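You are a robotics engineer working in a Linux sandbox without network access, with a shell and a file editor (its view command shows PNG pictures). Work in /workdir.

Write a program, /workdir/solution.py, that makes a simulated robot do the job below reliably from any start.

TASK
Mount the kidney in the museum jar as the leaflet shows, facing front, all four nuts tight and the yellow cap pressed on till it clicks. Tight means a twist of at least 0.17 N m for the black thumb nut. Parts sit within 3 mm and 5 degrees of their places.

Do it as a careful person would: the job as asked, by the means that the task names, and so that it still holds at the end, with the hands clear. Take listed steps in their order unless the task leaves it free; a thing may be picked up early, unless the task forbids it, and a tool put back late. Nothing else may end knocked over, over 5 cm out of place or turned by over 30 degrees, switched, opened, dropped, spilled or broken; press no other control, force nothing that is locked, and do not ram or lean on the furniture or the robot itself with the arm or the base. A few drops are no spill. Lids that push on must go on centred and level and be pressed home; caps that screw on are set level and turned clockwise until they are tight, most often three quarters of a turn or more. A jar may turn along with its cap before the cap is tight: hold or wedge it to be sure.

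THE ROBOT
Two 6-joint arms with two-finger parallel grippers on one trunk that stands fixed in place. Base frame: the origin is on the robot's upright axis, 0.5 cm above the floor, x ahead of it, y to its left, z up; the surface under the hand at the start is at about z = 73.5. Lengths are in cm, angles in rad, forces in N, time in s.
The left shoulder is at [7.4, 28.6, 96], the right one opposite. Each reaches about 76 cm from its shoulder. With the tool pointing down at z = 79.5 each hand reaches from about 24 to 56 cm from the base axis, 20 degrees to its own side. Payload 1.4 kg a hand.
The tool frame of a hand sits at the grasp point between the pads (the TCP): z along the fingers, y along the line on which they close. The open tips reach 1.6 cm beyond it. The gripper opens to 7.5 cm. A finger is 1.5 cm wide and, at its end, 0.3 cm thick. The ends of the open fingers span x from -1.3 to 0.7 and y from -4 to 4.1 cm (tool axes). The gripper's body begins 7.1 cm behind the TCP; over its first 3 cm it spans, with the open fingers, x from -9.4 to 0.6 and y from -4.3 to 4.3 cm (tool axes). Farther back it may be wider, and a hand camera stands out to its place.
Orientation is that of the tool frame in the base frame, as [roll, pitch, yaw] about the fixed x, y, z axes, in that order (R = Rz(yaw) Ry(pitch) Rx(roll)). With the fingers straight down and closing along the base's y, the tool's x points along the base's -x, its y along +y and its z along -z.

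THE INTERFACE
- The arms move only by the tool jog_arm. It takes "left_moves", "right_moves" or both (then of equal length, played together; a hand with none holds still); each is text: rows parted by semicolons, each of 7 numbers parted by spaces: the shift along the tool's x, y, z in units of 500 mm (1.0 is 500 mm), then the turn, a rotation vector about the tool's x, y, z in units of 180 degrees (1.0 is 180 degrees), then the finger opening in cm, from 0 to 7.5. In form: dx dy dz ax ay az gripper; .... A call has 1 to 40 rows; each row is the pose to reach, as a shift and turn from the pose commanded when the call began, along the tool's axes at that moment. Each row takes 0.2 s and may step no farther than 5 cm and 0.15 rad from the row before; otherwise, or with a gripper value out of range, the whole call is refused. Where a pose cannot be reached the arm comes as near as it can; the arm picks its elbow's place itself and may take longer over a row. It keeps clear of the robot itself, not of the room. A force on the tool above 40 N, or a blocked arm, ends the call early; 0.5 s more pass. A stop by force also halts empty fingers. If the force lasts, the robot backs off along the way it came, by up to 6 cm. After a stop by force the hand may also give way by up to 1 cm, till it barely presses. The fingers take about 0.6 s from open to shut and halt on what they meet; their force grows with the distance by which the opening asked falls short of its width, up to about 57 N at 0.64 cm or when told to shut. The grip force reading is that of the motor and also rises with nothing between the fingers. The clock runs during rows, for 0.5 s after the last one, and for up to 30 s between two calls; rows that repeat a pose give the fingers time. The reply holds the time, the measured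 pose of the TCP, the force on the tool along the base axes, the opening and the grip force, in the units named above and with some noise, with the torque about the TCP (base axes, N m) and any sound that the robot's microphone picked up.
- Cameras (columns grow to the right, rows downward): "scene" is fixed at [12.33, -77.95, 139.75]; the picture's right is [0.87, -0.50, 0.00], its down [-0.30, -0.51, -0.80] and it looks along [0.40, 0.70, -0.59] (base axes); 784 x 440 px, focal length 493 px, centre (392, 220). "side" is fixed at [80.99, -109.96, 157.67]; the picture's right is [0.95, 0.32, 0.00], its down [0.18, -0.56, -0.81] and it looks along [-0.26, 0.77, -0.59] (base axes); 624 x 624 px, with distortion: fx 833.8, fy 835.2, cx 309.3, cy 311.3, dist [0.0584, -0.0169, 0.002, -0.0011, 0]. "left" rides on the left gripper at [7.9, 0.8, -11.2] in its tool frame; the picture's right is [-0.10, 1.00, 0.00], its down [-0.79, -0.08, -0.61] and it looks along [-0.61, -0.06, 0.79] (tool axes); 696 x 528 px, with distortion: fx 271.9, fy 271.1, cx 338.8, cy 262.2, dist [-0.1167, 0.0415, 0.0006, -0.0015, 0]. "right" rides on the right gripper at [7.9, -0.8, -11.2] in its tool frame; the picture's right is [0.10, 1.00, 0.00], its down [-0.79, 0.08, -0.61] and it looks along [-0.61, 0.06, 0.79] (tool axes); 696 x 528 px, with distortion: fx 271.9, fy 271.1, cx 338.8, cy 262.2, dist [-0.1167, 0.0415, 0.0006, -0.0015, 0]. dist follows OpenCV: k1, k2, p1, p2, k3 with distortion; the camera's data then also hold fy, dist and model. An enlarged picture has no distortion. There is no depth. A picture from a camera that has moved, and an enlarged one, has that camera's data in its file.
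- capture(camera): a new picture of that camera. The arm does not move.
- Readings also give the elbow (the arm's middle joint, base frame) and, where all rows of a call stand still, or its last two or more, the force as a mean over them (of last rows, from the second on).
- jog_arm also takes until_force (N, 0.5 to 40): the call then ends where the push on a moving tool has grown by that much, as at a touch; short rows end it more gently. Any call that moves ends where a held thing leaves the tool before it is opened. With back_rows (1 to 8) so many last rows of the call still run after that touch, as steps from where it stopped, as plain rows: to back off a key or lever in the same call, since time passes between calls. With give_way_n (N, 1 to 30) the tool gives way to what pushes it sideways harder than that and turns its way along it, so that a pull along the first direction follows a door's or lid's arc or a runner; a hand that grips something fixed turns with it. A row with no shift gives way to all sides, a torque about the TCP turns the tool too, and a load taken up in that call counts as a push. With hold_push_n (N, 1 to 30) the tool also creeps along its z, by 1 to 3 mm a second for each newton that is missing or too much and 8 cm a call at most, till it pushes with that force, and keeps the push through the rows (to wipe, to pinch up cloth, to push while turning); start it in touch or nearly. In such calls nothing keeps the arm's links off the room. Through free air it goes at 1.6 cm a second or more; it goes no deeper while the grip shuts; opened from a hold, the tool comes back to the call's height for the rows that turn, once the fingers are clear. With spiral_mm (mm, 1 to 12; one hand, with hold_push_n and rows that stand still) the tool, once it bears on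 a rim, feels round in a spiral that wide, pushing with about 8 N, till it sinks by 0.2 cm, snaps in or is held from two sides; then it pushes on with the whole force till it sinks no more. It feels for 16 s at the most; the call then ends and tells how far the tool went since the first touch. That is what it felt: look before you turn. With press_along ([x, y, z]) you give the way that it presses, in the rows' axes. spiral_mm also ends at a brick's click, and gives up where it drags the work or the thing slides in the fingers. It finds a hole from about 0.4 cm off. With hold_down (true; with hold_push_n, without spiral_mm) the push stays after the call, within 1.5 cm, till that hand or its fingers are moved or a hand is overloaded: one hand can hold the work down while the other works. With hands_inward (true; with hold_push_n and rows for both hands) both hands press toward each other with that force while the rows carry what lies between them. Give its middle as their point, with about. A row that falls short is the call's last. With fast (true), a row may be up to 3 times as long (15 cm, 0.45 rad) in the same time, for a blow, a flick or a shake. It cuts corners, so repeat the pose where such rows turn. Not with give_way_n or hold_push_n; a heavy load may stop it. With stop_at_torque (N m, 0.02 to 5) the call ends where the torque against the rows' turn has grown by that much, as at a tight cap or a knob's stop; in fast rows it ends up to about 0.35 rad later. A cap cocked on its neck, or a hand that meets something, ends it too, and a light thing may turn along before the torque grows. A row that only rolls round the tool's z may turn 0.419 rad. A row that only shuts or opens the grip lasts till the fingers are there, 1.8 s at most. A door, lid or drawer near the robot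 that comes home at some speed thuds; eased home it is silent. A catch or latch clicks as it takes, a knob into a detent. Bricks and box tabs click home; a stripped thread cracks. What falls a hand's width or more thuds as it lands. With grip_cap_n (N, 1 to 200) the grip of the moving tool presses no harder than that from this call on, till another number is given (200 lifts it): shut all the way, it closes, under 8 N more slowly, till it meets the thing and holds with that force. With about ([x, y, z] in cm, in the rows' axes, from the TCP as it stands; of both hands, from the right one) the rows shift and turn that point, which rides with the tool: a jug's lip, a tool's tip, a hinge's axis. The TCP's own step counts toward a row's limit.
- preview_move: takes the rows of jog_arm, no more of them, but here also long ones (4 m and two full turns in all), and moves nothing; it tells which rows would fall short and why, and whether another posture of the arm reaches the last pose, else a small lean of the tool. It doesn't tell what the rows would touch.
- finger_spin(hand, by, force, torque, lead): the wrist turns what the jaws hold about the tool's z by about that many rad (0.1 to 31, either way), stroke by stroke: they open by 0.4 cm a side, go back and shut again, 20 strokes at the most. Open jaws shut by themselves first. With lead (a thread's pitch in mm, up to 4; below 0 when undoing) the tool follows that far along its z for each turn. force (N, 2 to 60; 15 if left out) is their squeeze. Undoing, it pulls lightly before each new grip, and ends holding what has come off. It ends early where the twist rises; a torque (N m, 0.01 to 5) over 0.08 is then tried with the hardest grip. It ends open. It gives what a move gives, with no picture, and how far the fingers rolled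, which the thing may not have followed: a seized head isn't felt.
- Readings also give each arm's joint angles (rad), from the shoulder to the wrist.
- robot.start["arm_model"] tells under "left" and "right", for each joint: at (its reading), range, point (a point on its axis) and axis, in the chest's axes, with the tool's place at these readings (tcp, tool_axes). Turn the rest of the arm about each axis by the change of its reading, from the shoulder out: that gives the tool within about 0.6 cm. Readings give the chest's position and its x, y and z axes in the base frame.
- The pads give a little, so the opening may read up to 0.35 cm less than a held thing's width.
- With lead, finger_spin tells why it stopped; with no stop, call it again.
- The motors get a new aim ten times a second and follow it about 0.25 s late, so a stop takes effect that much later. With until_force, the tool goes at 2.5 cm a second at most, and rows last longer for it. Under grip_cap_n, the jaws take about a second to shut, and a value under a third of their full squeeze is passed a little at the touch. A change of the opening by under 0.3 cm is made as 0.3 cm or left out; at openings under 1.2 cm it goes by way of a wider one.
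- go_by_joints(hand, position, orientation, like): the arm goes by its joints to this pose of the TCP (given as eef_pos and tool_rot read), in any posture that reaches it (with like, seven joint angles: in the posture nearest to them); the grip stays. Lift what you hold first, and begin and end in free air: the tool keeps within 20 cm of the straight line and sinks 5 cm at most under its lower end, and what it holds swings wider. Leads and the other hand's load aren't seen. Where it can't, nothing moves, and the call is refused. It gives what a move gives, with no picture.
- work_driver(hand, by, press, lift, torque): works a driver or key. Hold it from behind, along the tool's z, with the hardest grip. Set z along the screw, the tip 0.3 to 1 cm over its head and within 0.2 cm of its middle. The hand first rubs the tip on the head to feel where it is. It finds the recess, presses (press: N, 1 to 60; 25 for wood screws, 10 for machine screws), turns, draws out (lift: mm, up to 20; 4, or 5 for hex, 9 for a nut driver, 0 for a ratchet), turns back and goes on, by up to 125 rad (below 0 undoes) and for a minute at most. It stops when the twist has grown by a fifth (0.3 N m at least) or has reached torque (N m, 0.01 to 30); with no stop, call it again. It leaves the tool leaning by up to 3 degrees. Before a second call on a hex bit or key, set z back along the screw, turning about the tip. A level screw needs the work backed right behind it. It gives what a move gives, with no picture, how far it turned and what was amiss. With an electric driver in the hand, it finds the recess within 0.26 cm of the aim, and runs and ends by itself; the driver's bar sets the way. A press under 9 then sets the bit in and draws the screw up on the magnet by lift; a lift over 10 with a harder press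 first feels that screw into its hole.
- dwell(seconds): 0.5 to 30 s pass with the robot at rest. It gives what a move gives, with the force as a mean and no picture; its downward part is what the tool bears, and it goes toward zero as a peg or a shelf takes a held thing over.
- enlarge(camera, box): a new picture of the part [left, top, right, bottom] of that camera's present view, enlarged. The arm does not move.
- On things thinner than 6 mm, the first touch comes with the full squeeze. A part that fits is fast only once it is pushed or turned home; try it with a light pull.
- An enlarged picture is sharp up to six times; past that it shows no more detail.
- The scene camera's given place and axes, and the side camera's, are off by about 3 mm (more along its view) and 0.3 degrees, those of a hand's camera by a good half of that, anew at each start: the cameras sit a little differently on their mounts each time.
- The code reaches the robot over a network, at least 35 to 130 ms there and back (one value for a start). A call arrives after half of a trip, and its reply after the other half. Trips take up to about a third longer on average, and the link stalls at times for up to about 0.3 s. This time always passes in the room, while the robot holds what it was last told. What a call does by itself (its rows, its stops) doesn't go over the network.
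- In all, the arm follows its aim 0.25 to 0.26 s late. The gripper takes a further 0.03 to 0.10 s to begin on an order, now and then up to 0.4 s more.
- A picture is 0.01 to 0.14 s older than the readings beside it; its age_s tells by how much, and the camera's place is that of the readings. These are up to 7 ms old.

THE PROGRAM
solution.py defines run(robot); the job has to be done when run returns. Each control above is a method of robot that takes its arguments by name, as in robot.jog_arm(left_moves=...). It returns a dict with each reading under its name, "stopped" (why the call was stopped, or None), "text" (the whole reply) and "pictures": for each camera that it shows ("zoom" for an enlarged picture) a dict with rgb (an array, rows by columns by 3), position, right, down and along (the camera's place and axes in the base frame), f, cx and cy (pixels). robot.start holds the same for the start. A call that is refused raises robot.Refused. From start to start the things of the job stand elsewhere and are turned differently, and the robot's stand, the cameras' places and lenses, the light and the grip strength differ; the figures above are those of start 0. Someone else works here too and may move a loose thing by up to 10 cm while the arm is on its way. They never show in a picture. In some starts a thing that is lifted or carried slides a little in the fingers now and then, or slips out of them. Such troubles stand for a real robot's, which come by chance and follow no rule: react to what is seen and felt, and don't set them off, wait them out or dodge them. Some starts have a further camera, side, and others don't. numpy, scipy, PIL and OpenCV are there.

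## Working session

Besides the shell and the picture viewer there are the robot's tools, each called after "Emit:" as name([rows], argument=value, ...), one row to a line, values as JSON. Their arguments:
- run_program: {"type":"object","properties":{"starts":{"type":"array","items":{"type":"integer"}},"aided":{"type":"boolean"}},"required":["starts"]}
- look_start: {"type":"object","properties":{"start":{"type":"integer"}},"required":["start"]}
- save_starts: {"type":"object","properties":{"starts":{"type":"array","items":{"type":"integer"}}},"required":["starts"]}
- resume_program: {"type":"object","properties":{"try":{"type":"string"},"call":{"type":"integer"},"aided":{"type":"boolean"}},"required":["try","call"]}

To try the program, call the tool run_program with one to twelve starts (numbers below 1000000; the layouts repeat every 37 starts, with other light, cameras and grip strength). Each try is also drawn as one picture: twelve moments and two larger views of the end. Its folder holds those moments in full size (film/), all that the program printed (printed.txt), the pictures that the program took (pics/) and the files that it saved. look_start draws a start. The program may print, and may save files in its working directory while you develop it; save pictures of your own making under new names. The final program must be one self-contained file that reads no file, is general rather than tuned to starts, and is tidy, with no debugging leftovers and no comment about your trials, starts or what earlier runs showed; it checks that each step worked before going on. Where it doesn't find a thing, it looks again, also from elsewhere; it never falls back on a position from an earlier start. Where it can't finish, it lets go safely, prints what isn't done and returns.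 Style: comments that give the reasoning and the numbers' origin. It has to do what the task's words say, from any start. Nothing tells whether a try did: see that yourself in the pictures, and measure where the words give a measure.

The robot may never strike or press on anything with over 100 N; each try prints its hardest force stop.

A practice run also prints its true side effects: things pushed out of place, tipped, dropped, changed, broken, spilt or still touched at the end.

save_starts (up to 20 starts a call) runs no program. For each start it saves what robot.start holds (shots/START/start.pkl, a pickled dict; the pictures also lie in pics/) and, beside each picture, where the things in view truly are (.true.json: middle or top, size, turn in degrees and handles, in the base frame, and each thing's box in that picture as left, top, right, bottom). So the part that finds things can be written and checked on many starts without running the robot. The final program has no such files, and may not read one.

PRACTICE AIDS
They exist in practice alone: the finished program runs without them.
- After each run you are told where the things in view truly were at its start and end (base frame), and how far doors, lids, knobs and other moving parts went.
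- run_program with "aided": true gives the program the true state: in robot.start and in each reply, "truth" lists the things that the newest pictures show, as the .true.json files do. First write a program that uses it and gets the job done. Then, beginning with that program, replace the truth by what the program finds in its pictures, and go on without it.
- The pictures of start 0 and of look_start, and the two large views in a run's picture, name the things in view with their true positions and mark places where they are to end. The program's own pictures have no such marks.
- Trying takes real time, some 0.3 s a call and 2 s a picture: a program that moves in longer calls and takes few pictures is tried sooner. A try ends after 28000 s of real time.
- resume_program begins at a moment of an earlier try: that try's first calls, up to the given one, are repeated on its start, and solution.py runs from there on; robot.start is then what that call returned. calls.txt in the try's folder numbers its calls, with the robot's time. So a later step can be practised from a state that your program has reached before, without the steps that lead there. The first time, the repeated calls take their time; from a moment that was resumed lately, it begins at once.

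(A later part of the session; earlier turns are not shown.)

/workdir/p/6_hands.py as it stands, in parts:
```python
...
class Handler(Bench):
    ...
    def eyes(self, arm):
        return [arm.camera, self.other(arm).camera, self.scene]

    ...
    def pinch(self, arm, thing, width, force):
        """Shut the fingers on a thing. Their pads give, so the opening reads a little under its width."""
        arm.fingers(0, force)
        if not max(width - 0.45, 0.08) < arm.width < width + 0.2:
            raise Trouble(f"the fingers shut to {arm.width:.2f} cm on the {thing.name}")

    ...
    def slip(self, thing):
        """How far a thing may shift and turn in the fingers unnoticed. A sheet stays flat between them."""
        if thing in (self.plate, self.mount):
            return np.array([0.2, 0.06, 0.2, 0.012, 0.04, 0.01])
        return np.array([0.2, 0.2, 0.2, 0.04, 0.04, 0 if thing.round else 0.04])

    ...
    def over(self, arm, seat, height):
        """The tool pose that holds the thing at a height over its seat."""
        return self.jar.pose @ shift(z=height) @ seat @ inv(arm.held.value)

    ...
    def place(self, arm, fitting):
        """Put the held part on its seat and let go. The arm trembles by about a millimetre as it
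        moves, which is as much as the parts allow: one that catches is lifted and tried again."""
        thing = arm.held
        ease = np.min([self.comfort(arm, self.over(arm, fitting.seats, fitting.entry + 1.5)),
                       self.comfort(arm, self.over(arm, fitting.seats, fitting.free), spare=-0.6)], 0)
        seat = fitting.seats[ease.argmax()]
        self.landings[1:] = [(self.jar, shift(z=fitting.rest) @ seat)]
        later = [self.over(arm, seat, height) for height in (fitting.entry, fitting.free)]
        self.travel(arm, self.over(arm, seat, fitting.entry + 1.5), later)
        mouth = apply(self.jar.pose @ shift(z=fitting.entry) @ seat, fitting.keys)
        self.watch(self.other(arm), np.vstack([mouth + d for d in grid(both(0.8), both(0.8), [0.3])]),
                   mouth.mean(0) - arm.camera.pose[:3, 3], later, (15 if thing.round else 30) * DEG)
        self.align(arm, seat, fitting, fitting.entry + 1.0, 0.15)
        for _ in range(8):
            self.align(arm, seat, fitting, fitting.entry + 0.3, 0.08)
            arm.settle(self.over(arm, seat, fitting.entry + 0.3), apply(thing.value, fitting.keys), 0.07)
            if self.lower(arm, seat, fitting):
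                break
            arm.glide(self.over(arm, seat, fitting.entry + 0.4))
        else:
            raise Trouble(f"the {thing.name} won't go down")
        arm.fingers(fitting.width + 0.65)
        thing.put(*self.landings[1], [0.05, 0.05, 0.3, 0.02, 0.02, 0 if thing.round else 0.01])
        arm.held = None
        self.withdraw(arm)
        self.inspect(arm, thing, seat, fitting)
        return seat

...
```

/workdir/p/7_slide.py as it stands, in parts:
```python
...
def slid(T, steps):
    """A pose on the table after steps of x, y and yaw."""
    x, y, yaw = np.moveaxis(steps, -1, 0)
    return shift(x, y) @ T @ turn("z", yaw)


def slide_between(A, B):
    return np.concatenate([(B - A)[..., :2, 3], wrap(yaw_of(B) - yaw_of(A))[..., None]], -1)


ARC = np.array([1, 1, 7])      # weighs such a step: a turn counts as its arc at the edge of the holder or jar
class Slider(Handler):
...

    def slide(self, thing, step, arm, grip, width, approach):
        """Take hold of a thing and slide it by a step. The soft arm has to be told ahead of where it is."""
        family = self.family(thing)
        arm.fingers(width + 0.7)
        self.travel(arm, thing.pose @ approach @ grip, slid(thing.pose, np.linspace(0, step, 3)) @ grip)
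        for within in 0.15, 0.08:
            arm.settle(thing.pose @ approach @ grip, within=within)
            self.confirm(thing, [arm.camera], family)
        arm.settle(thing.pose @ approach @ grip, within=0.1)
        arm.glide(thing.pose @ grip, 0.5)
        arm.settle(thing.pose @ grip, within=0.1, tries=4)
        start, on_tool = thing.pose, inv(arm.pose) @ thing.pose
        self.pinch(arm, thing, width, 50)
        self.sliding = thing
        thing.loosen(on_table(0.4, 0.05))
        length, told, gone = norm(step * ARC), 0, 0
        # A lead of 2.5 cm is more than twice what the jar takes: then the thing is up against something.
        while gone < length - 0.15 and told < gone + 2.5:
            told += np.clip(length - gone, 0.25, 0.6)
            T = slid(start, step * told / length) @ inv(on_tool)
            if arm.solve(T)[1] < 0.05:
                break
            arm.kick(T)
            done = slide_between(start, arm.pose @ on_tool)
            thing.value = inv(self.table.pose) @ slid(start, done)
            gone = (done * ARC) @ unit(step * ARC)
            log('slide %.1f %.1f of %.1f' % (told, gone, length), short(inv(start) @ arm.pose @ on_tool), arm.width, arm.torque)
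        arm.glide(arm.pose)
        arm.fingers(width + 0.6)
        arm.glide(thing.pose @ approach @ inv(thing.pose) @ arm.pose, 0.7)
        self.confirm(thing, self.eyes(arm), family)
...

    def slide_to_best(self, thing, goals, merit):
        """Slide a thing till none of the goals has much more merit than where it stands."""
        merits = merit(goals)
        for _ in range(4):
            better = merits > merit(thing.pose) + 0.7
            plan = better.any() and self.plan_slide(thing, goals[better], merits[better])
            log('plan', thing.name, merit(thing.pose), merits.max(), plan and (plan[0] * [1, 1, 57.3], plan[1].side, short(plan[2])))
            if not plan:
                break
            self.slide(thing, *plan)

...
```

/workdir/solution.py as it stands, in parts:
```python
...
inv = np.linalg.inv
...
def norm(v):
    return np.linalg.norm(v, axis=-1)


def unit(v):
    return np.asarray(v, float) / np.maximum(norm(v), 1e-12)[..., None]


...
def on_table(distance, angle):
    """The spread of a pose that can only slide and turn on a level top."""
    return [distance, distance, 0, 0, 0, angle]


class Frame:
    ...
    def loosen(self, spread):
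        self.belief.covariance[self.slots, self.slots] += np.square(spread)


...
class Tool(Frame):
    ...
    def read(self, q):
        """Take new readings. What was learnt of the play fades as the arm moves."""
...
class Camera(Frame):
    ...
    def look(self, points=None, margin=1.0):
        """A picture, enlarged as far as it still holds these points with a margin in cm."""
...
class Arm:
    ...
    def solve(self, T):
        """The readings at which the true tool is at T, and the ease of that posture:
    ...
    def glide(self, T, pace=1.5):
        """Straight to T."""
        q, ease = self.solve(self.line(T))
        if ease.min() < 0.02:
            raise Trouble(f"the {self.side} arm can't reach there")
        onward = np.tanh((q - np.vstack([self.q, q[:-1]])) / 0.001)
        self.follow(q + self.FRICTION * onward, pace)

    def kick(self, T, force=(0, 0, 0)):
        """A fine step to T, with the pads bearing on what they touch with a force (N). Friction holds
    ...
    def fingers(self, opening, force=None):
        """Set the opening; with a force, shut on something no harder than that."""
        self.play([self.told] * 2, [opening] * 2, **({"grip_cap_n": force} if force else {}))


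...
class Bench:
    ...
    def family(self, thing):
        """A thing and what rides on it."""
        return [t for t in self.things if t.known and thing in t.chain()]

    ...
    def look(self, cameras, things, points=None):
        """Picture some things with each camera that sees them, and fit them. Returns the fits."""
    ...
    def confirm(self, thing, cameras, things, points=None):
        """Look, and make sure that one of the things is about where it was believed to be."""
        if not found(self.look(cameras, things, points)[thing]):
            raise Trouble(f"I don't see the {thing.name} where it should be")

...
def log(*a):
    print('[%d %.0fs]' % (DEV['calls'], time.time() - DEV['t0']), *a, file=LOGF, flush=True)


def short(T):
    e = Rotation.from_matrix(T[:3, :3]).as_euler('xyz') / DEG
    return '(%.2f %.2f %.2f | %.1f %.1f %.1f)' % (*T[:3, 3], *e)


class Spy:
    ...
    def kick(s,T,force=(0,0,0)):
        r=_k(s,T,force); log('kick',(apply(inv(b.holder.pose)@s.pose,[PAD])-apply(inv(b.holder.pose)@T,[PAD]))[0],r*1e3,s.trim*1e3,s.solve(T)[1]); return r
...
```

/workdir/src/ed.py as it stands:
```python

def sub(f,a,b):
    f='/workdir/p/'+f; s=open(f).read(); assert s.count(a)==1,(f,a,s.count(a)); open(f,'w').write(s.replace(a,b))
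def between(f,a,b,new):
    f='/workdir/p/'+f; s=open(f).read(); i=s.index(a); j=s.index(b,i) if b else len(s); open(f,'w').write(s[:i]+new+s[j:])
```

```bash
cd /workdir && python3 - <<'E'
exec(open('src/ed.py').read())
between('7_slide.py',"        start, on_tool = thing.pose, inv(arm.pose) @ thing.pose\n","    def slide_to_best",'''        self.sliding = thing
        self.drag(arm, thing, width, step)
        arm.glide(arm.pose)
        arm.fingers(width + 0.6)
        arm.glide(thing.pose @ approach @ inv(thing.pose) @ arm.pose, 0.7)
        thing.loosen(on_table(0.4, 0.05))
        self.confirm(thing, self.eyes(arm), family)
        self.sliding = None

''')
sub('7_slide.py','''    def slide(self, thing, step, arm, grip, width, approach):
        """Take hold of a thing and slide it by a step. The soft arm has to be told ahead of where it is."""
''','''    def drag(self, arm, thing, width, step):
        """Shut the fingers on a thing and move it by a step. The soft arm has to be told ahead of where it is."""
        start, on_tool = thing.pose, inv(arm.pose) @ thing.pose
        length, told, riding = norm(step * ARC), 0, on_tool

        def gone(T):
            return (slide_between(start, T) * ARC) @ unit(step * ARC)

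        self.pinch(arm, thing, width, 50)
        for second_go in False, True:
            if second_go:          # the grip yields by up to 10 degrees: see by how much, and make up for it
                thing.loosen(on_table(0.5, 0.08))
                self.look(self.eyes(arm)[::-1], self.family(thing))
                riding = inv(arm.pose) @ thing.pose
            # A lead of 2.5 cm is more than twice what the jar takes: then the thing is up against something.
            while gone(thing.pose) < length - 0.2 and told < gone(arm.pose @ on_tool) + 2.5:
                stride = np.clip(length - gone(thing.pose), 0.25, 0.6)
                T = slid(start, step * (told + stride) / length) @ inv(on_tool)
                if arm.solve(T)[1] < 0.05:
                    break
                told += stride
                arm.kick(T)
                thing.value = inv(self.table.pose) @ slid(start, slide_between(start, arm.pose @ riding))
                log('slide %.1f %.1f of %.1f' % (told, gone(thing.pose), length), short(inv(start) @ arm.pose @ on_tool), arm.width, arm.torque)

    def slide(self, thing, step, arm, grip, width, approach):
        """Go to a thing, slide it by a step, let go and see where it has got to."""
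''')
sub('6_hands.py','''            arm.glide(self.over(arm, seat, fitting.entry + 0.4))
''','''            arm.glide(self.over(arm, seat, fitting.entry + 0.4))
            thing.loosen(self.slip(thing))
''')
sub('6_hands.py',"< arm.width < width + 0.2:","< arm.width < width + 0.35:")
E
./mk; python3 -c "import ast;ast.parse(open('solution.py').read())"
```

```text
(no output)
```

Emit:
run_program(starts=[0,14])

```text
start 0: the program ran to its end; ended at 180 s after 238 calls; force stops 0; side effects: none; picture: runs/030_start0/film.png
truly, at the start (base frame, cm): blue backing plate middle [73.2, 9.0, 79.9], turned -118.0 degrees; kidney mount middle [67.0, 12.3, 79.9], turned -118.0 degrees; red fibre gasket middle [43.6, 21.0, 75.1], turned -111.0 degrees; clear jar lid middle [54.9, -39.5, 74.9], turned 77.0 degrees; black thumb nut middle [39.3, -16.7, 74.2], turned 158.0 degrees; black thumb nut middle [35.1, -21.5, 74.2], turned 26.0 degrees; black thumb nut middle [45.5, -19.0, 74.2], turned -27.0 degrees; black thumb nut middle [44.5, -24.4, 74.2], turned 146.0 degrees; yellow filler cap middle [35.7, -38.6, 74.3], turned -18.0 degrees; museum jar middle [50.3, -6.7, 81.8], turned -96.0 degrees; gasket rest middle [43.6, 21.0, 74.2], turned -111.0 degrees
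truly, at the end (base frame, cm): blue backing plate middle [73.9, 8.1, 79.9], turned -122.0 degrees; kidney mount middle [67.9, 11.9, 79.9], turned -122.0 degrees; red fibre gasket middle [43.6, 21.0, 75.1], turned -111.0 degrees; clear jar lid middle [54.9, -39.5, 74.9], turned 77.0 degrees; black thumb nut middle [39.3, -16.7, 74.2], turned 158.0 degrees; black thumb nut middle [35.1, -21.5, 74.2], turned 26.0 degrees; black thumb nut middle [45.5, -19.0, 74.2], turned -27.0 degrees; black thumb nut middle [44.5, -24.4, 74.2], turned 146.0 degrees; yellow filler cap middle [35.7, -38.6, 74.3], turned -18.0 degrees; gasket rest middle [43.6, 21.0, 74.2], turned -111.0 degrees; molar tooth middle [49.9, -66.3, 76.8], turned -96.0 degrees
Mishap: the fingers shut to 0.00 cm on the holder
Mishap: there is no clear way for the left arm
Mishap: there is no clear way for the left arm
Mishap: there is no clear way for the left arm
Mishap: there is no clear way for the left arm
Not done: the blue plate in the rear groove; the kidney mount in the front groove; putting the holder back; turning the jar for its lid; the gasket on the jar; the lid on the gasket; nut 1 on and tight; nut 2 on and tight; nut 3 on and tight; nut 4 on and tight; the cap pressed on; clearing the hands

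start 14: the program ran to its end; ended at 2454 s after 1983 calls; force stops 0; side effects: none; picture: runs/030_start14/film.png
truly, at the start (base frame, cm): blue backing plate middle [69.9, 15.8, 81.2], turned -103.0 degrees; kidney mount middle [63.0, 17.4, 81.2], turned -103.0 degrees; red fibre gasket middle [51.5, 26.3, 76.4], turned -115.0 degrees; clear jar lid middle [65.5, -34.3, 76.2], turned -104.0 degrees; black thumb nut middle [45.0, -3.0, 75.5], turned -33.0 degrees; black thumb nut middle [34.5, -21.7, 75.5], turned -77.0 degrees; black thumb nut middle [39.9, -3.6, 75.5], turned -16.0 degrees; black thumb nut middle [36.7, -14.6, 75.5], turned -13.0 degrees; yellow filler cap middle [43.3, -32.5, 75.6], turned 107.0 degrees; museum jar middle [56.5, -1.3, 83.2], turned -102.0 degrees; gasket rest middle [51.5, 26.3, 75.5], turned -115.0 degrees
truly, at the end (base frame, cm): blue backing plate middle [57.4, -1.4, 82.6], turned -87.0 degrees; kidney mount middle [54.8, -1.5, 82.6], turned -87.0 degrees; red fibre gasket middle [55.5, -1.5, 89.0], turned 93.0 degrees; clear jar lid middle [55.5, -1.6, 90.6], turned -87.0 degrees; black thumb nut middle [45.0, -3.0, 75.5], turned -33.0 degrees; black thumb nut middle [59.0, 5.5, 90.7], turned -31.0 degrees; black thumb nut middle [59.7, -8.1, 90.7], turned -62.0 degrees; black thumb nut middle [51.9, -8.5, 90.7], turned -32.0 degrees; yellow filler cap middle [43.3, -32.5, 75.6], turned 107.0 degrees; molar tooth middle [49.7, -60.5, 78.1], turned -102.0 degrees; gasket rest middle [51.5, 26.3, 75.5], turned -115.0 degrees; incisor tooth middle [48.5, -66.2, 78.4], turned -102.0 degrees; canine tooth middle [56.2, -61.9, 78.7], turned -102.0 degrees; premolar tooth middle [47.3, -71.9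, 78.3], turned -102.0 degrees
Mishap: the blue plate won't go down
Mishap: the blue plate won't go down
Mishap: the blue plate won't go down
Mishap: the left arm was stopped: stopped in row 2 (left hand): the held thing left the tool; the commanded pose is now the measured one
Mishap: the left arm was stopped: stopped in row 6 (left hand): the held thing left the tool; the commanded pose is now the measured one
Mishap: I don't see the nut where it should be
Mishap: I don't see the nut where it should be
Mishap: I don't see the nut where it should be
Mishap: I don't see the nut where it should be
Mishap: I don't see the nut where it should be
Not done: nut 3 on and tight; nut 4 on and tight; the cap pressed on; clearing the hands
```

```bash
cd /workdir; ./L 030.0 'STEP 2' 'guess' 200 | head -30; ./L 030.14 'STEP 2' 'guess|slide|rub|lower| o[0-9]' 200 | head -150
```

```text
[43 47s] ===== STEP 2 the blue plate in the rear groove clock 33.7
[43 48s] plan holder -24.992523751047685 1.8144891202402134 (array([-2., 0., 52.]), 'left', '(-5.33 -4.08 3.22 | 180.0 49.0 -114.7)')
[51 54s] o010 0.2s l:0.81/-/0.74 holder (69.98 10.39 0.00 | 0.0 -0.0 -117.5) d0.36; blue p (-0.03 3.62 0.78 | 0.1 0.0 -0.1) d0.00; kidney (-0.00 -2.37 0.78 | 1.7 0.0 -0.0) d0.00
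[59 59s] o011 0.5s l:0.82/-/0.59 holder (69.99 10.39 0.00 | 0.0 -0.0 -117.5) d0.01; blue p (-0.03 3.62 0.78 | 0.1 0.0 -0.1) d0.00; kidney (0.00 -2.37 0.78 | 1.7 0.0 -0.0) d0.00
[65 66s] TROUBLE the fingers shut to 0.00 cm on the holder
[73 74s] o012 0.4s l:0.96 r:0.98 s:0.98 gasket (43.60 20.65 1.40 | 0.0 0.0 -111.2) d0.02
[77 80s] o013 3.5s l:0.89/0.91/0.68 r:0.78/0.90/0.59 s:0.88/0.84/0.75 holder (70.86 9.79 0.00 | 0.0 -0.0 -121.9) d1.06; blue p (-0.04 3.61 0.78 | 0.1 0.0 -0.0) d0.02; kidney (-0.01 -2.37 0.78 | 1.9 0.
[81 84s] o014 0.4s l:0.77 r:0.79 s:0.78 jar (50.30 -6.95 -0.00 | 0.0 0.0 -95.8) d0.06
[85 87s] o015 0.3s l:0.81 r:0.95 s:0.89 lid (55.01 -39.68 0.00 | 0.0 0.0 -102.8) d0.06
[89 89s] o016 0.2s l:0.97 r:0.97 s:0.98 cap (35.79 -38.80 0.00 | 0.0 0.0 -180.0) d0.02
[93 92s] o017 0.2s l:0.84 r:0.80 s:0.95 nut (35.11 -21.72 0.00 | -0.0 0.0 -180.0) d0.08
[97 94s] o018 0.2s l:0.85 r:0.87 s:0.92 nut (44.53 -24.71 -0.00 | -0.0 0.0 180.0) d0.08
[101 97s] o019 0.2s l:0.83 r:0.85 s:0.96 nut (39.20 -17.12 0.00 | -0.0 0.0 -180.0) d0.15
[105 99s] o020 0.2s l:0.85 r:0.89 s:0.92 nut (45.38 -19.38 -0.00 | -0.0 0.0 -180.0) d0.04
[105 101s] plan holder -28.54905661096242 1.7796747095196466 (array([-5.01, 6.95, 20.59]), 'left', '(5.59 -2.93 3.22 | 180.0 49.0 -41.0)')
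[108 104s] TROUBLE there is no clear way for the left arm
[115 109s] o021 0.4s l:0.96 r:0.98 s:0.98 gasket (43.42 20.53 1.40 | 0.0 0.0 -111.2) d0.02
[119 112s] o022 0.9s l:0.89/0.89/0.67 r:0.78/0.92/0.62 s:0.88/0.83/0.73 holder (70.67 9.57 0.00 | 0.0 -0.0 -121.9) d0.03; blue p (-0.05 3.61 0.78 | 0.1 0.0 -0.1) d0.00; kidney (-0.02 -2.37 0.78 | 2.0 
[123 115s] o023 0.5s l:0.79 r:0.77 s:0.79 jar (50.12 -7.13 -0.00 | 0.0 0.0 -95.8) d0.01
[127 118s] o024 0.3s l:0.83 r:0.94 s:0.89 lid (54.80 -39.91 0.00 | 0.0 0.0 -102.9) d0.00
[130 120s] o025 0.1s l:0.97 s:0.98 cap (35.58 -39.04 0.00 | 0.0 0.0 180.0) d0.01
[134 122s] o026 0.2s l:0.86 r:0.80 s:0.95 nut (34.94 -21.90 -0.00 | -0.0 0.0 -180.0) d0.01
[138 124s] o027 0.2s l:0.87 r:0.88 s:0.92 nut (44.39 -24.82 -0.00 | -0.0 0.0 180.0) d0.01
[142 127s] o028 0.2s l:0.84 r:0.86 s:0.95 nut (39.18 -17.14 -0.00 | -0.0 0.0 -180.0) d0.01
[146 129s] o029 0.2s l:0.85 r:0.89 s:0.91 nut (45.37 -19.38 0.00 | -0.0 0.0 180.0) d0.00
[146 131s] plan holder -28.552103606416125 1.7794835115299463 (array([-5. , 6.96, 20.61]), 'left', '(5.59 -2.93 3.22 | 180.0 49.0 -41.0)')
[149 134s] TROUBLE there is no clear way for the left arm
[156 139s] o030 0.4s l:0.96 r:0.98 s:0.98 gasket (43.43 20.54 1.40 | 0.0 0.0 -111.2) d0.00
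[160 142s] o031 0.6s l:0.89/0.89/0.68 r:0.78/0.93/0.63 s:0.88/0.83/0.73 holder (70.67 9.57 0.00 | 0.0 0.0 -121.9) d0.01; blue p (-0.05 3.61 0.78 | 0.1 0.0 -0.1) d0.00; kidney (-0.02 -2.37 0.78 | 2.1 -
[164 145s] o032 0.5s l:0.76 r:0.76 s:0.79 jar (50.12 -7.13 -0.00 | 0.0 0.0 -95.8) d0.01
[44 51s] ===== STEP 2 the blue plate in the rear groove clock 36.2
[44 51s] plan jar -5.682224051256689 2.277168634208698 (array([ 0., 0., 16.]), 'left', '(-6.70 -0.85 14.18 | 180.0 55.0 -90.0)')
[77 80s] plan jar 2.2617179159359013 2.277168634208698 False
[77 80s] plan holder -17.26653520181147 2.031847180032835 (array([ 0.16, 2.01, 35.89]), 'left', '(-5.59 -2.93 3.22 | -180.0 49.0 -139.0)')
[114 118s] plan holder 1.9873394141543024 2.031847180032835 False
[114 118s] grip left 3.0183556762578956 (-2.50 0.00 10.86 | 180.0 81.0 180.0)
[126 129s] shut 0.43
[136 143s] inspect [-0.03 0.12 12.97 0.17 0.17 0.03] doubt 0.019
[149 155s] inspect [ 0.06 0.17 12.38 0.31 -0.09 0.04] doubt 0.015
[161 165s] inspect [ 0.04 -0.04 12.17 -0.22 -0.09 -0.04] doubt 0.014
[190 189s] inspect [ 0.11 -0.14 12.23 -0.08 -0.22 -0.45] doubt 0.015
[199 197s] inspect [-0.02 -0.07 12.05 -0.27 0.08 0.02] doubt 0.014
[229 223s] inspect [-0.04 0.03 12.14 0.1 0.1 -0.07] doubt 0.014
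[251 246s] inspect [ 0.04 0.03 12.07 0.12 -0.05 -0.1 ] doubt 0.014
[272 268s] inspect [-0.01 -0.02 12.13 0.16 -0.07 -0.11] doubt 0.014
[292 289s] inspect [ 0.04 -0.03 12.03 0.15 0.02 -0.17] doubt 0.015
[312 310s] inspect [-0.03 -0. 12.12 0.1 0.13 -0.05] doubt 0.015
[332 333s] inspect [ 0.02 0.07 12.11 0.28 0.04 -0.1 ] doubt 0.015
[350 351s] TROUBLE the blue plate won't go down
[390 390s] inspect [ 0.04 0.02 12.94 0.2 0.11 -0.03] doubt 0.018
[395 395s] inspect [ 0.02 -0.04 12.19 0.1 0.09 -0.02] doubt 0.015
[418 418s] inspect [-0. 0.02 11.99 0.1 -0. -0.1 ] doubt 0.015
[436 436s] inspect [-0.04 0.04 11.52 0.41 1.14 -0.1 ] doubt 0.015
[443 446s] inspect [ 0.03 -0.01 12.08 0.13 -0.1 -0.08] doubt 0.014
[461 463s] inspect [ 0.06 0. 12.32 -0.07 0.01 -0.09] doubt 0.015
[493 491s] inspect [-0.03 -0.02 12.07 -0.14 0.28 0.08] doubt 0.015
[514 513s] inspect [ 0. -0.01 12.18 0.21 -0.05 -0.01] doubt 0.015
[538 535s] inspect [ 0.06 0.04 12.13 0.16 0.09 0.04] doubt 0.015
[563 563s] inspect [ 0. 0.05 12.06 0.19 0.25 0.02] doubt 0.015
[579 580s] TROUBLE the blue plate won't go down
[616 613s] inspect [-0.01 -0.02 12.83 -0.16 0.05 0.14] doubt 0.018
[624 622s] inspect [-0. -0.02 12.11 -0.16 0. 0.15] doubt 0.015
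[650 648s] inspect [-0. 0.06 12.15 0.31 0.2 -0.17] doubt 0.016
[679 676s] inspect [ 0.04 -0.01 12.1 0.19 -0.09 0.01] doubt 0.015
[693 692s] inspect [-0.04 0.01 11.99 -0.43 0.3 0.14] doubt 0.015
[718 715s] inspect [-0.05 -0.07 12.05 -0.23 0.32 0.01] doubt 0.014
[749 744s] inspect [-0.01 -0.04 12.05 0. 0.14 -0.07] doubt 0.014
[766 762s] inspect [-0.04 0.06 11.99 0.12 0.14 0.02] doubt 0.014
[795 791s] inspect [ 0.03 0.04 12.11 0.02 0.02 -0.02] doubt 0.015
[811 809s] TROUBLE the blue plate won't go down
[850 845s] inspect [-0.03 -0.14 12.64 -0.45 0.28 -0.07] doubt 0.018
[855 852s] inspect [ 0.03 -0.07 11.92 -0.23 0.03 -0.02] doubt 0.015
[875 874s] inspect [-0.02 0.04 11.92 0.01 0.11 -0.03] doubt 0.015
[897 900s] inspect [-0.02 0. 12.12 0.1 0.1 0.04] doubt 0.014
[917 922s] inspect [ 0.02 0.07 11.99 -0.04 0.06 0.21] doubt 0.014
[934 938s] < jog_arm stopped in row 2 (left hand): the held thing left the tool; the commanded pose is now the measured one ['stopped in row 2 (left hand): the held thing left the tool; the commanded 
[934 938s] TROUBLE the left arm was stopped: stopped in row 2 (left hand): the held thing left the tool; the commanded pose is now the measured one
[978 978s] ===== STEP 3 the kidney mount in the front groove clock 937.2
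[978 978s] grip left 3.1980370240516507 (-4.45 0.00 11.06 | 180.0 69.0 180.0)
[995 990s] shut 0.43
[996 991s] < jog_arm stopped in row 6 (left hand): the held thing left the tool; the commanded pose is now the measured one ['stopped in row 6 (left hand): the held thing left the tool; the commanded 
[996 991s] TROUBLE the left arm was stopped: stopped in row 6 (left hand): the held thing left the tool; the commanded pose is now the measured one
[1040 1029s] grip left 3.205546126915557 (-4.45 0.00 11.06 | 180.0 69.0 180.0)
[1050 1037s] shut 0.43
[1061 1057s] inspect [-0.49 -0.07 12.64 -0.04 2.94 0.05] doubt 0.016
[1066 1068s] inspect [-0.02 0.05 12.82 -0.12 0.35 0.45] doubt 0.015
[1074 1081s] inspect [ 0. 0.01 12.11 -0.11 0.07 0.08] doubt 0.014
[1101 1114s] inspect [ 0. -0.13 12.4 0.01 -0.06 -0.19] doubt 0.015
[1113 1132s] inspect [-0.01 -0.14 12.22 -0.36 0.04 -0.09] doubt 0.015
[1139 1161s] inspect [-0.02 -0.07 -0.05 -0.27 0.44 0.57] doubt 0.023
[1139 1161s] ===== STEP 4 putting the holder back clock 1105.8
[1139 1162s] plan holder -2.489602596022494 -0.0 (array([ 0.1 , -1.56, -37.35]), 'left', '(-5.30 -4.02 3.30 | -180.0 43.0 -114.7)')
[1180 1196s] plan holder -0.41424126803696537 -0.0 False
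[1180 1196s] ===== STEP 5 turning the jar for its lid clock 1154.1
[1180 1196s] ===== STEP 6 the gasket on the jar clock 1154.1
[1180 1196s] grip left 3.469272562261139 (0.77 4.05 1.04 | 180.0 47.5 -0.0)
[1204 1212s] shut 2.45
[1218 1249s] inspect [-0.15 0.28 3.35 1.83 -0.48 -0.36] doubt 0.017
[1224 1270s] inspect [ 0.04 -0.1 3.78 -0.09 0.18 0.25] doubt 0.016
[1230 1287s] inspect [ 0.04 -0.02 2.89 0.09 -0. 0.09] doubt 0.015
[1246 1308s] inspect [ 0.03 -0.01 0.01 0.09 -0.02 0.13] doubt 0.015
[1246 1308s] ===== STEP 7 the lid on the gasket clock 1250.3
[1246 1308s] grip right 3.082728979164422 (0.21 -0.65 2.73 | 180.0 40.0 -72.0)
[1262 1319s] shut 1.91
[1275 1342s] inspect [ 0.17 -0.08 2.66 1.2 0.34 4.99] doubt 0.014
[1281 1357s] inspect [ 0.12 -0.02 3.06 -0.31 -0.24 0.16] doubt 0.013
[1286 1374s] inspect [-0.13 0.03 3.28 -0.03 0.09 -0.03] doubt 0.013
[1298 1395s] inspect [-0. -0.01 2.54 -0.15 0.03 0.16] doubt 0.012
[1309 1418s] inspect [ 0.05 -0.02 0. 0.12 -0.1 -0.02] doubt 0.012
[1309 1418s] ===== STEP 8 nut 1 on and tight clock 1342.2
[1309 1419s] grip left 3.696147261679741 (-0.14 -0.67 1.73 | -180.0 40.0 -102.0)
[1323 1434s] shut 2.27
[1330 1451s] inspect [-0.12 0. 1.78 0.1 0.67 -0.08] doubt 0.012
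[1337 1464s] inspect [-0.06 -0.07 2.45 -0.24 0.14 0.12] doubt 0.011
[1342 1475s] inspect [-0.01 -0.04 1.74 -0.18 0.06 -0.13] doubt 0.011
[1351 1490s] inspect [-0.01 0. 0.48 0.16 0.33 -0. ] doubt 0.008
[1351 1490s] stroke left 52.0 [ 32. -80.]
[1357 1498s] gap 0.479
[1363 1504s] gap 0.478
[1401 1577s] gap 0.330
[1434 1652s] gap 0.180
[1468 1746s] gap 0.031
[1476 1766s] gap 0.009
[1479 1773s] twist 0.04 0.04 2.3
[1480 1776s] twist 0.03 0.03 2.3
[1481 1780s] twist 0.11 0.11 2.3
[1482 1784s] twist 0.03 0.03 2.3
[1483 1787s] twist 0.05 0.05 2.3
[1484 1791s] twist 0.05 0.05 2.3
[1485 1794s] twist 0.09 0.09 2.27
[1486 1798s] twist 0.15 0.15 2.27
[1487 1801s] twist 0.18 0.18 2.27
[1488 1805s] twist 0.30 0.3 2.23
[1489 1808s] twist 0.31 0.31 2.23
[1492 1812s] gap 0.010
[1493 1813s] ===== STEP 9 nut 2 on and tight clock 1670.3
[1493 1814s] grip right 3.748974820051359 (0.51 0.00 1.86 | 180.0 28.0 0.0)
[1507 1823s] shut 2.34
[1515 1842s] inspect [-0.04 -0.02 2.35 0.51 -0.1 -0.55] doubt 0.012
[1521 1860s] inspect [ 0.03 0.08 1.81 0.13 0.03 -0.15] doubt 0.011
[1536 1884s] inspect [ 0. 0.01 0.48 0.42 0.31 -0. ] doubt 0.008
[1536 1884s] stroke right 44.0 [ 96. -48.]
[1542 1892s] gap 0.481
[1547 1898s] gap 0.479
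[1583 2002s] gap 0.283
[1620 2119s] gap 0.100
[1638 2180s] gap 0.006
[1641 2192s] twist 0.06 0.13 2.23
[1642 2197s] twist 0.04 0.14 2.23
[1643 2202s] twist 0.10 0.16 2.23
[1644 2207s] twist 0.02 0.02 2.23
[1645 2212s] twist 0.24 0.3 2.23
[1646 2216s] twist 0.22 0.22 2.23
[1647 2220s] twist 0.37 0.37 2.23
[1648 2224s] twist 0.35 0.35 2.23
[1651 2232s] gap 0.004
[1652 2239s] ===== STEP 10 nut 3 on and tight clock 1956.4
[1652 2239s] grip right 4.461747986549398 (0.73 0.00 1.68 | 180.0 44.0 0.0)
[1670 2251s] shut 2.3
[1678 2273s] inspect [-0.18 0. 2.78 0.64 0.81 -0.31] doubt 0.012
[1684 2291s] inspect [-0.05 0.11 1.72 -0.02 -0.02 -0.06] doubt 0.011
[1700 2320s] inspect [-0. -0.01 0.48 0.06 0.19 -0. ] doubt 0.007
[1700 2320s] stroke right 56.0 [ 80. -32.]
[1706 2329s] gap 0.475
[1711 2335s] TROUBLE I don't see the nut where it should be
[1731 2361s] stroke right 56.0 [ 80. -32.]
[1735 2365s] gap 0.483
[1740 2371s] TROUBLE I don't see the nut where it should be
[1760 2396s] stroke right 56.0 [ 80. -32.]
[1764 2400s] gap 0.481
[1770 2406s] TROUBLE I don't see the nut where it should be
[1790 2432s] stroke right 56.0 [ 80. -32.]
[1794 2436s] gap 0.483
[1799 2441s] TROUBLE I don't see the nut where it should be
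[1819 2468s] stroke right 56.0 [ 80. -32.]
[1823 2472s] gap 0.483
[1829 2478s] gap 0.484
[1866 2577s] gap 0.356
[1909 2675s] gap 0.214
[1946 2776s] gap 0.044
```

```bash
cd /workdir && ./L 030.14 '\[161 ' 'guess|slide| o[0-9]' 200 | head -90; ./L 030.14 '\[161 ' 'guess|slide|rub|lower' 200 | head -6
```

```text
[161 165s] inspect [ 0.04 -0.04 12.17 -0.22 -0.09 -0.04] doubt 0.014
[163 167s] lower 11.45 [ 0.05 -0. 11.61 -0.13 0.05 -0.18]
[164 168s] lower 11.10 [ 0.06 0.12 11.35 0.14 -0.18 -0.01]
[165 169s] lower 10.75 [-0.08 0.05 10.75 -0.14 0.05 -0.05]
[166 169s] lower 10.40 [-0.02 0.06 10.75 0.02 0.04 -0.04]
[167 170s] rub [-0.07 -0.04 10.46 -0.39 0.13 0.19]
[168 171s] lower 9.20 [ 0.05 0.08 9.31 0.13 -0.22 -0.24]
[169 172s] lower 8.00 [-0.06 0.04 8.12 0.02 0.12 -0.09]
[170 172s] lower 6.80 [ 0.02 -0.05 6.91 -0.13 0.03 -0.08]
[171 173s] lower 5.60 [-0.02 0.15 5.81 0.09 -0.16 -0.07]
[172 174s] lower 4.40 [-0.1 0.14 4.48 0.1 0.15 0.08]
[173 175s] lower 3.20 [-0.06 0.16 3.72 0.41 -0.08 -0.05]
[174 176s] rub [ 0.02 0.11 3.81 0.42 0.05 -0.08]
[175 176s] rub [-0.04 0.1 3.75 0.34 0.08 -0.02]
[176 177s] rub [-0.02 0.08 3.74 0.33 0.08 -0.04]
[177 178s] rub [-0.03 0.08 3.73 0.32 0.09 -0.03]
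[190 189s] inspect [ 0.11 -0.14 12.23 -0.08 -0.22 -0.45] doubt 0.015
[199 197s] inspect [-0.02 -0.07 12.05 -0.27 0.08 0.02] doubt 0.014
[206 203s] lower 11.45 [ 0.01 -0.01 11.3 -0.11 -0. -0.07]
[207 204s] lower 11.10 [ 0.08 0.03 11.07 0. -0.24 0.04]
[208 205s] lower 10.75 [-0.05 -0.03 10.54 0.02 0.03 0.18]
[209 206s] lower 10.40 [-0.05 -0.03 10.43 -0. 0.03 0.17]
[210 207s] lower 9.20 [-0. -0.04 9.09 0.18 -0.12 0.07]
[211 207s] lower 8.00 [-0.05 -0.04 8.04 0.09 -0.01 0.06]
[212 208s] lower 6.80 [-0.04 0.02 6.71 -0.02 0.01 0.07]
[213 209s] lower 5.60 [-0.07 0.01 5.62 -0.14 0.07 0.11]
[214 209s] lower 4.40 [-0.04 -0.01 4.49 0.06 0.01 0.07]
[215 210s] lower 3.20 [ 0.02 0.08 3.76 0.67 -0.24 -0.03]
[216 211s] rub [-0.03 0.09 3.82 0.63 -0.23 0.02]
[217 212s] rub [-0.05 0.07 3.77 0.33 -0.03 0.06]
[218 213s] rub [ 0.01 -0.01 3.78 0.12 -0.11 0.08]
[219 214s] rub [-0. 0.04 3.79 0.33 -0.1 0.03]
[220 215s] rub [-0. 0.04 3.77 0.41 -0.13 -0.06]
[229 223s] inspect [-0.04 0.03 12.14 0.1 0.1 -0.07] doubt 0.014
[230 225s] lower 11.45 [ 0.02 0.07 11.72 0.12 -0.2 -0.09]
[231 226s] rub [-0.08 -0.18 11.39 -0.5 0.13 -0.04]
[232 226s] lower 11.10 [ 0.01 0.1 11.4 0.22 -0.11 0.03]
[233 227s] rub [-0.07 -0.16 11.21 -0.3 0.24 0. ]
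[234 228s] lower 10.75 [-0.01 -0.05 10.89 0.1 -0.01 -0.11]
[235 229s] lower 10.40 [-0.02 0.02 10.47 0.06 -0.01 0.1 ]
[236 230s] lower 9.20 [ 0.01 0.02 9.42 0.41 -0.2 -0.03]
[237 231s] lower 8.00 [ 0.03 0.07 8. 0.26 -0.15 -0.04]
[238 232s] lower 6.80 [-0.02 0.07 7. 0.2 0.02 0.04]
[239 233s] lower 5.60 [-0.02 -0.02 5.64 -0.14 0.05 -0.09]
[240 234s] lower 4.40 [ 0.06 0.03 4.59 0.13 -0.27 -0.03]
[241 235s] lower 3.20 [ 0.07 0.09 3.76 0.33 -0.3 0.02]
[242 236s] rub [ 0.01 0.13 3.78 0.45 -0.3 0.07]
[243 237s] rub [-0.07 -0. 3.78 0.34 0.1 0.07]
[244 238s] rub [-0.07 -0.04 3.77 -0.03 0.17 -0.02]
[251 246s] inspect [ 0.04 0.03 12.07 0.12 -0.05 -0.1 ] doubt 0.014
[252 247s] lower 11.45 [ 0.01 0.02 11.58 0.08 0.03 0.11]
[253 248s] lower 11.10 [ 0.06 -0.01 11.17 0.21 -0.17 -0.08]
[254 249s] lower 10.75 [ 0.07 0.06 10.76 0.15 -0.12 -0.12]
[255 250s] lower 10.40 [ 0.07 0.09 10.6 0.21 -0.15 -0.12]
[256 251s] lower 9.20 [-0.02 0.12 9.45 0.32 0.08 -0.13]
[257 252s] lower 8.00 [-0.04 0.03 8.19 0.17 0.11 -0.03]
[258 252s] lower 6.80 [ 0. 0.07 7.16 0. -0.1 -0.16]
[259 253s] rub [-0.02 0.02 6.89 -0.21 -0.02 0.05]
[260 254s] lower 5.60 [ 0.01 0.1 5.99 0.29 -0.06 -0.09]
[261 255s] rub [-0.1 0.01 5.75 -0.14 0.24 0.26]
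[262 256s] lower 4.40 [ 0.02 -0.02 4.59 -0.03 -0.16 0.04]
[263 257s] lower 3.20 [ 0.09 0.13 3.87 0.63 -0.32 -0.33]
[264 258s] rub [-0.03 0.06 3.81 0.21 0.01 0.12]
[265 259s] rub [-0.1 0.01 3.82 -0.09 0.26 0.01]
[266 260s] rub [-0.05 0. 3.79 -0.07 0.19 0.12]
[272 268s] inspect [-0.01 -0.02 12.13 0.16 -0.07 -0.11] doubt 0.014
[273 271s] lower 11.45 [ 0.02 0.13 11.75 0.27 -0.09 0.09]
[274 272s] rub [-0.12 -0.14 11.28 -0.38 0.28 0.27]
[275 272s] lower 11.10 [ 0.09 0.24 11.51 0.75 -0.32 -0.01]
[276 273s] rub [-0.13 -0.09 11.23 -0.15 0.26 0.18]
[277 274s] lower 10.75 [ 0. 0. 11.1 0.13 0.05 -0.15]
[278 275s] rub [-0.15 -0.01 11.01 -0.32 0.29 0.33]
[279 276s] rub [-0.03 -0.03 10.76 -0.3 0.28 0.27]
[280 277s] lower 10.40 [ 0.05 0.03 10.63 0.34 -0.13 -0.14]
[281 278s] lower 9.20 [ 0.05 0.02 9.46 0.26 -0.17 -0.09]
[282 279s] rub [-0.02 -0.07 9.42 -0.05 0.04 -0.05]
[283 279s] lower 8.00 [ 0.07 0.03 8.22 0.19 -0.23 0.04]
[284 280s] lower 6.80 [-0.02 0.04 6.93 0.36 -0.24 0.04]
[285 281s] lower 5.60 [ 0.1 0.03 5.85 0.06 -0.22 -0.04]
[286 282s] lower 4.40 [ 0.05 0.06 4.48 -0.09 -0.05 -0.05]
[287 283s] lower 3.20 [ 0.07 0.16 3.78 0.41 -0.04 0.02]
[292 289s] inspect [ 0.04 -0.03 12.03 0.15 0.02 -0.17] doubt 0.015
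[293 290s] lower 11.45 [-0.01 -0.02 11.62 0.03 -0.07 0.06]
[294 291s] lower 11.10 [ 0.03 0.03 11.27 0.3 -0.16 -0.1 ]
[295 292s] lower 10.75 [ 0.03 0.04 10.9 0.22 -0.13 0.04]
[296 293s] lower 10.40 [ 0.01 -0.01 10.48 0.12 -0.12 -0.06]
[297 294s] lower 9.20 [ 0.03 0.12 9.47 0.38 -0.08 0.01]
[298 295s] rub [-0.09 -0.01 9.17 -0.06 0.27 0.22]
[299 296s] lower 8.00 [ 0. -0. 8.27 0.15 -0.09 0.15]
[300 297s] rub [-0.06 0.01 8.17 0.16 0.13 0.09]
[161 165s] o022 0.8s l:0.93/0.64 r:0.96/0.62 s:0.95/0.74 blue p (10.14 0.04 4.12 | -179.7 -81.0 179.8) d0.00; jar (55.97 -1.57 0.00 | 0.0 0.0 -86.7) d0.01
[161 165s] inspect [ 0.04 -0.04 12.17 -0.22 -0.09 -0.04] doubt 0.014
[190 189s] o023 0.9s l:0.92/0.68 r:0.96/0.63 s:0.96/0.73 blue p (10.14 0.04 4.13 | -179.8 -81.0 -180.0) d0.01; jar (55.98 -1.57 0.00 | 0.0 0.0 -86.7) d0.01
[190 189s] inspect [ 0.11 -0.14 12.23 -0.08 -0.22 -0.45] doubt 0.015
[199 197s] o024 0.8s l:0.92/0.66 r:0.95/0.62 s:0.96/0.73 blue p (10.14 0.04 4.12 | -179.8 -81.0 -180.0) d0.01; jar (55.99 -1.58 0.00 | 0.0 0.0 -86.7) d0.01
[199 197s] inspect [-0.02 -0.07 12.05 -0.27 0.08 0.02] doubt 0.014
```

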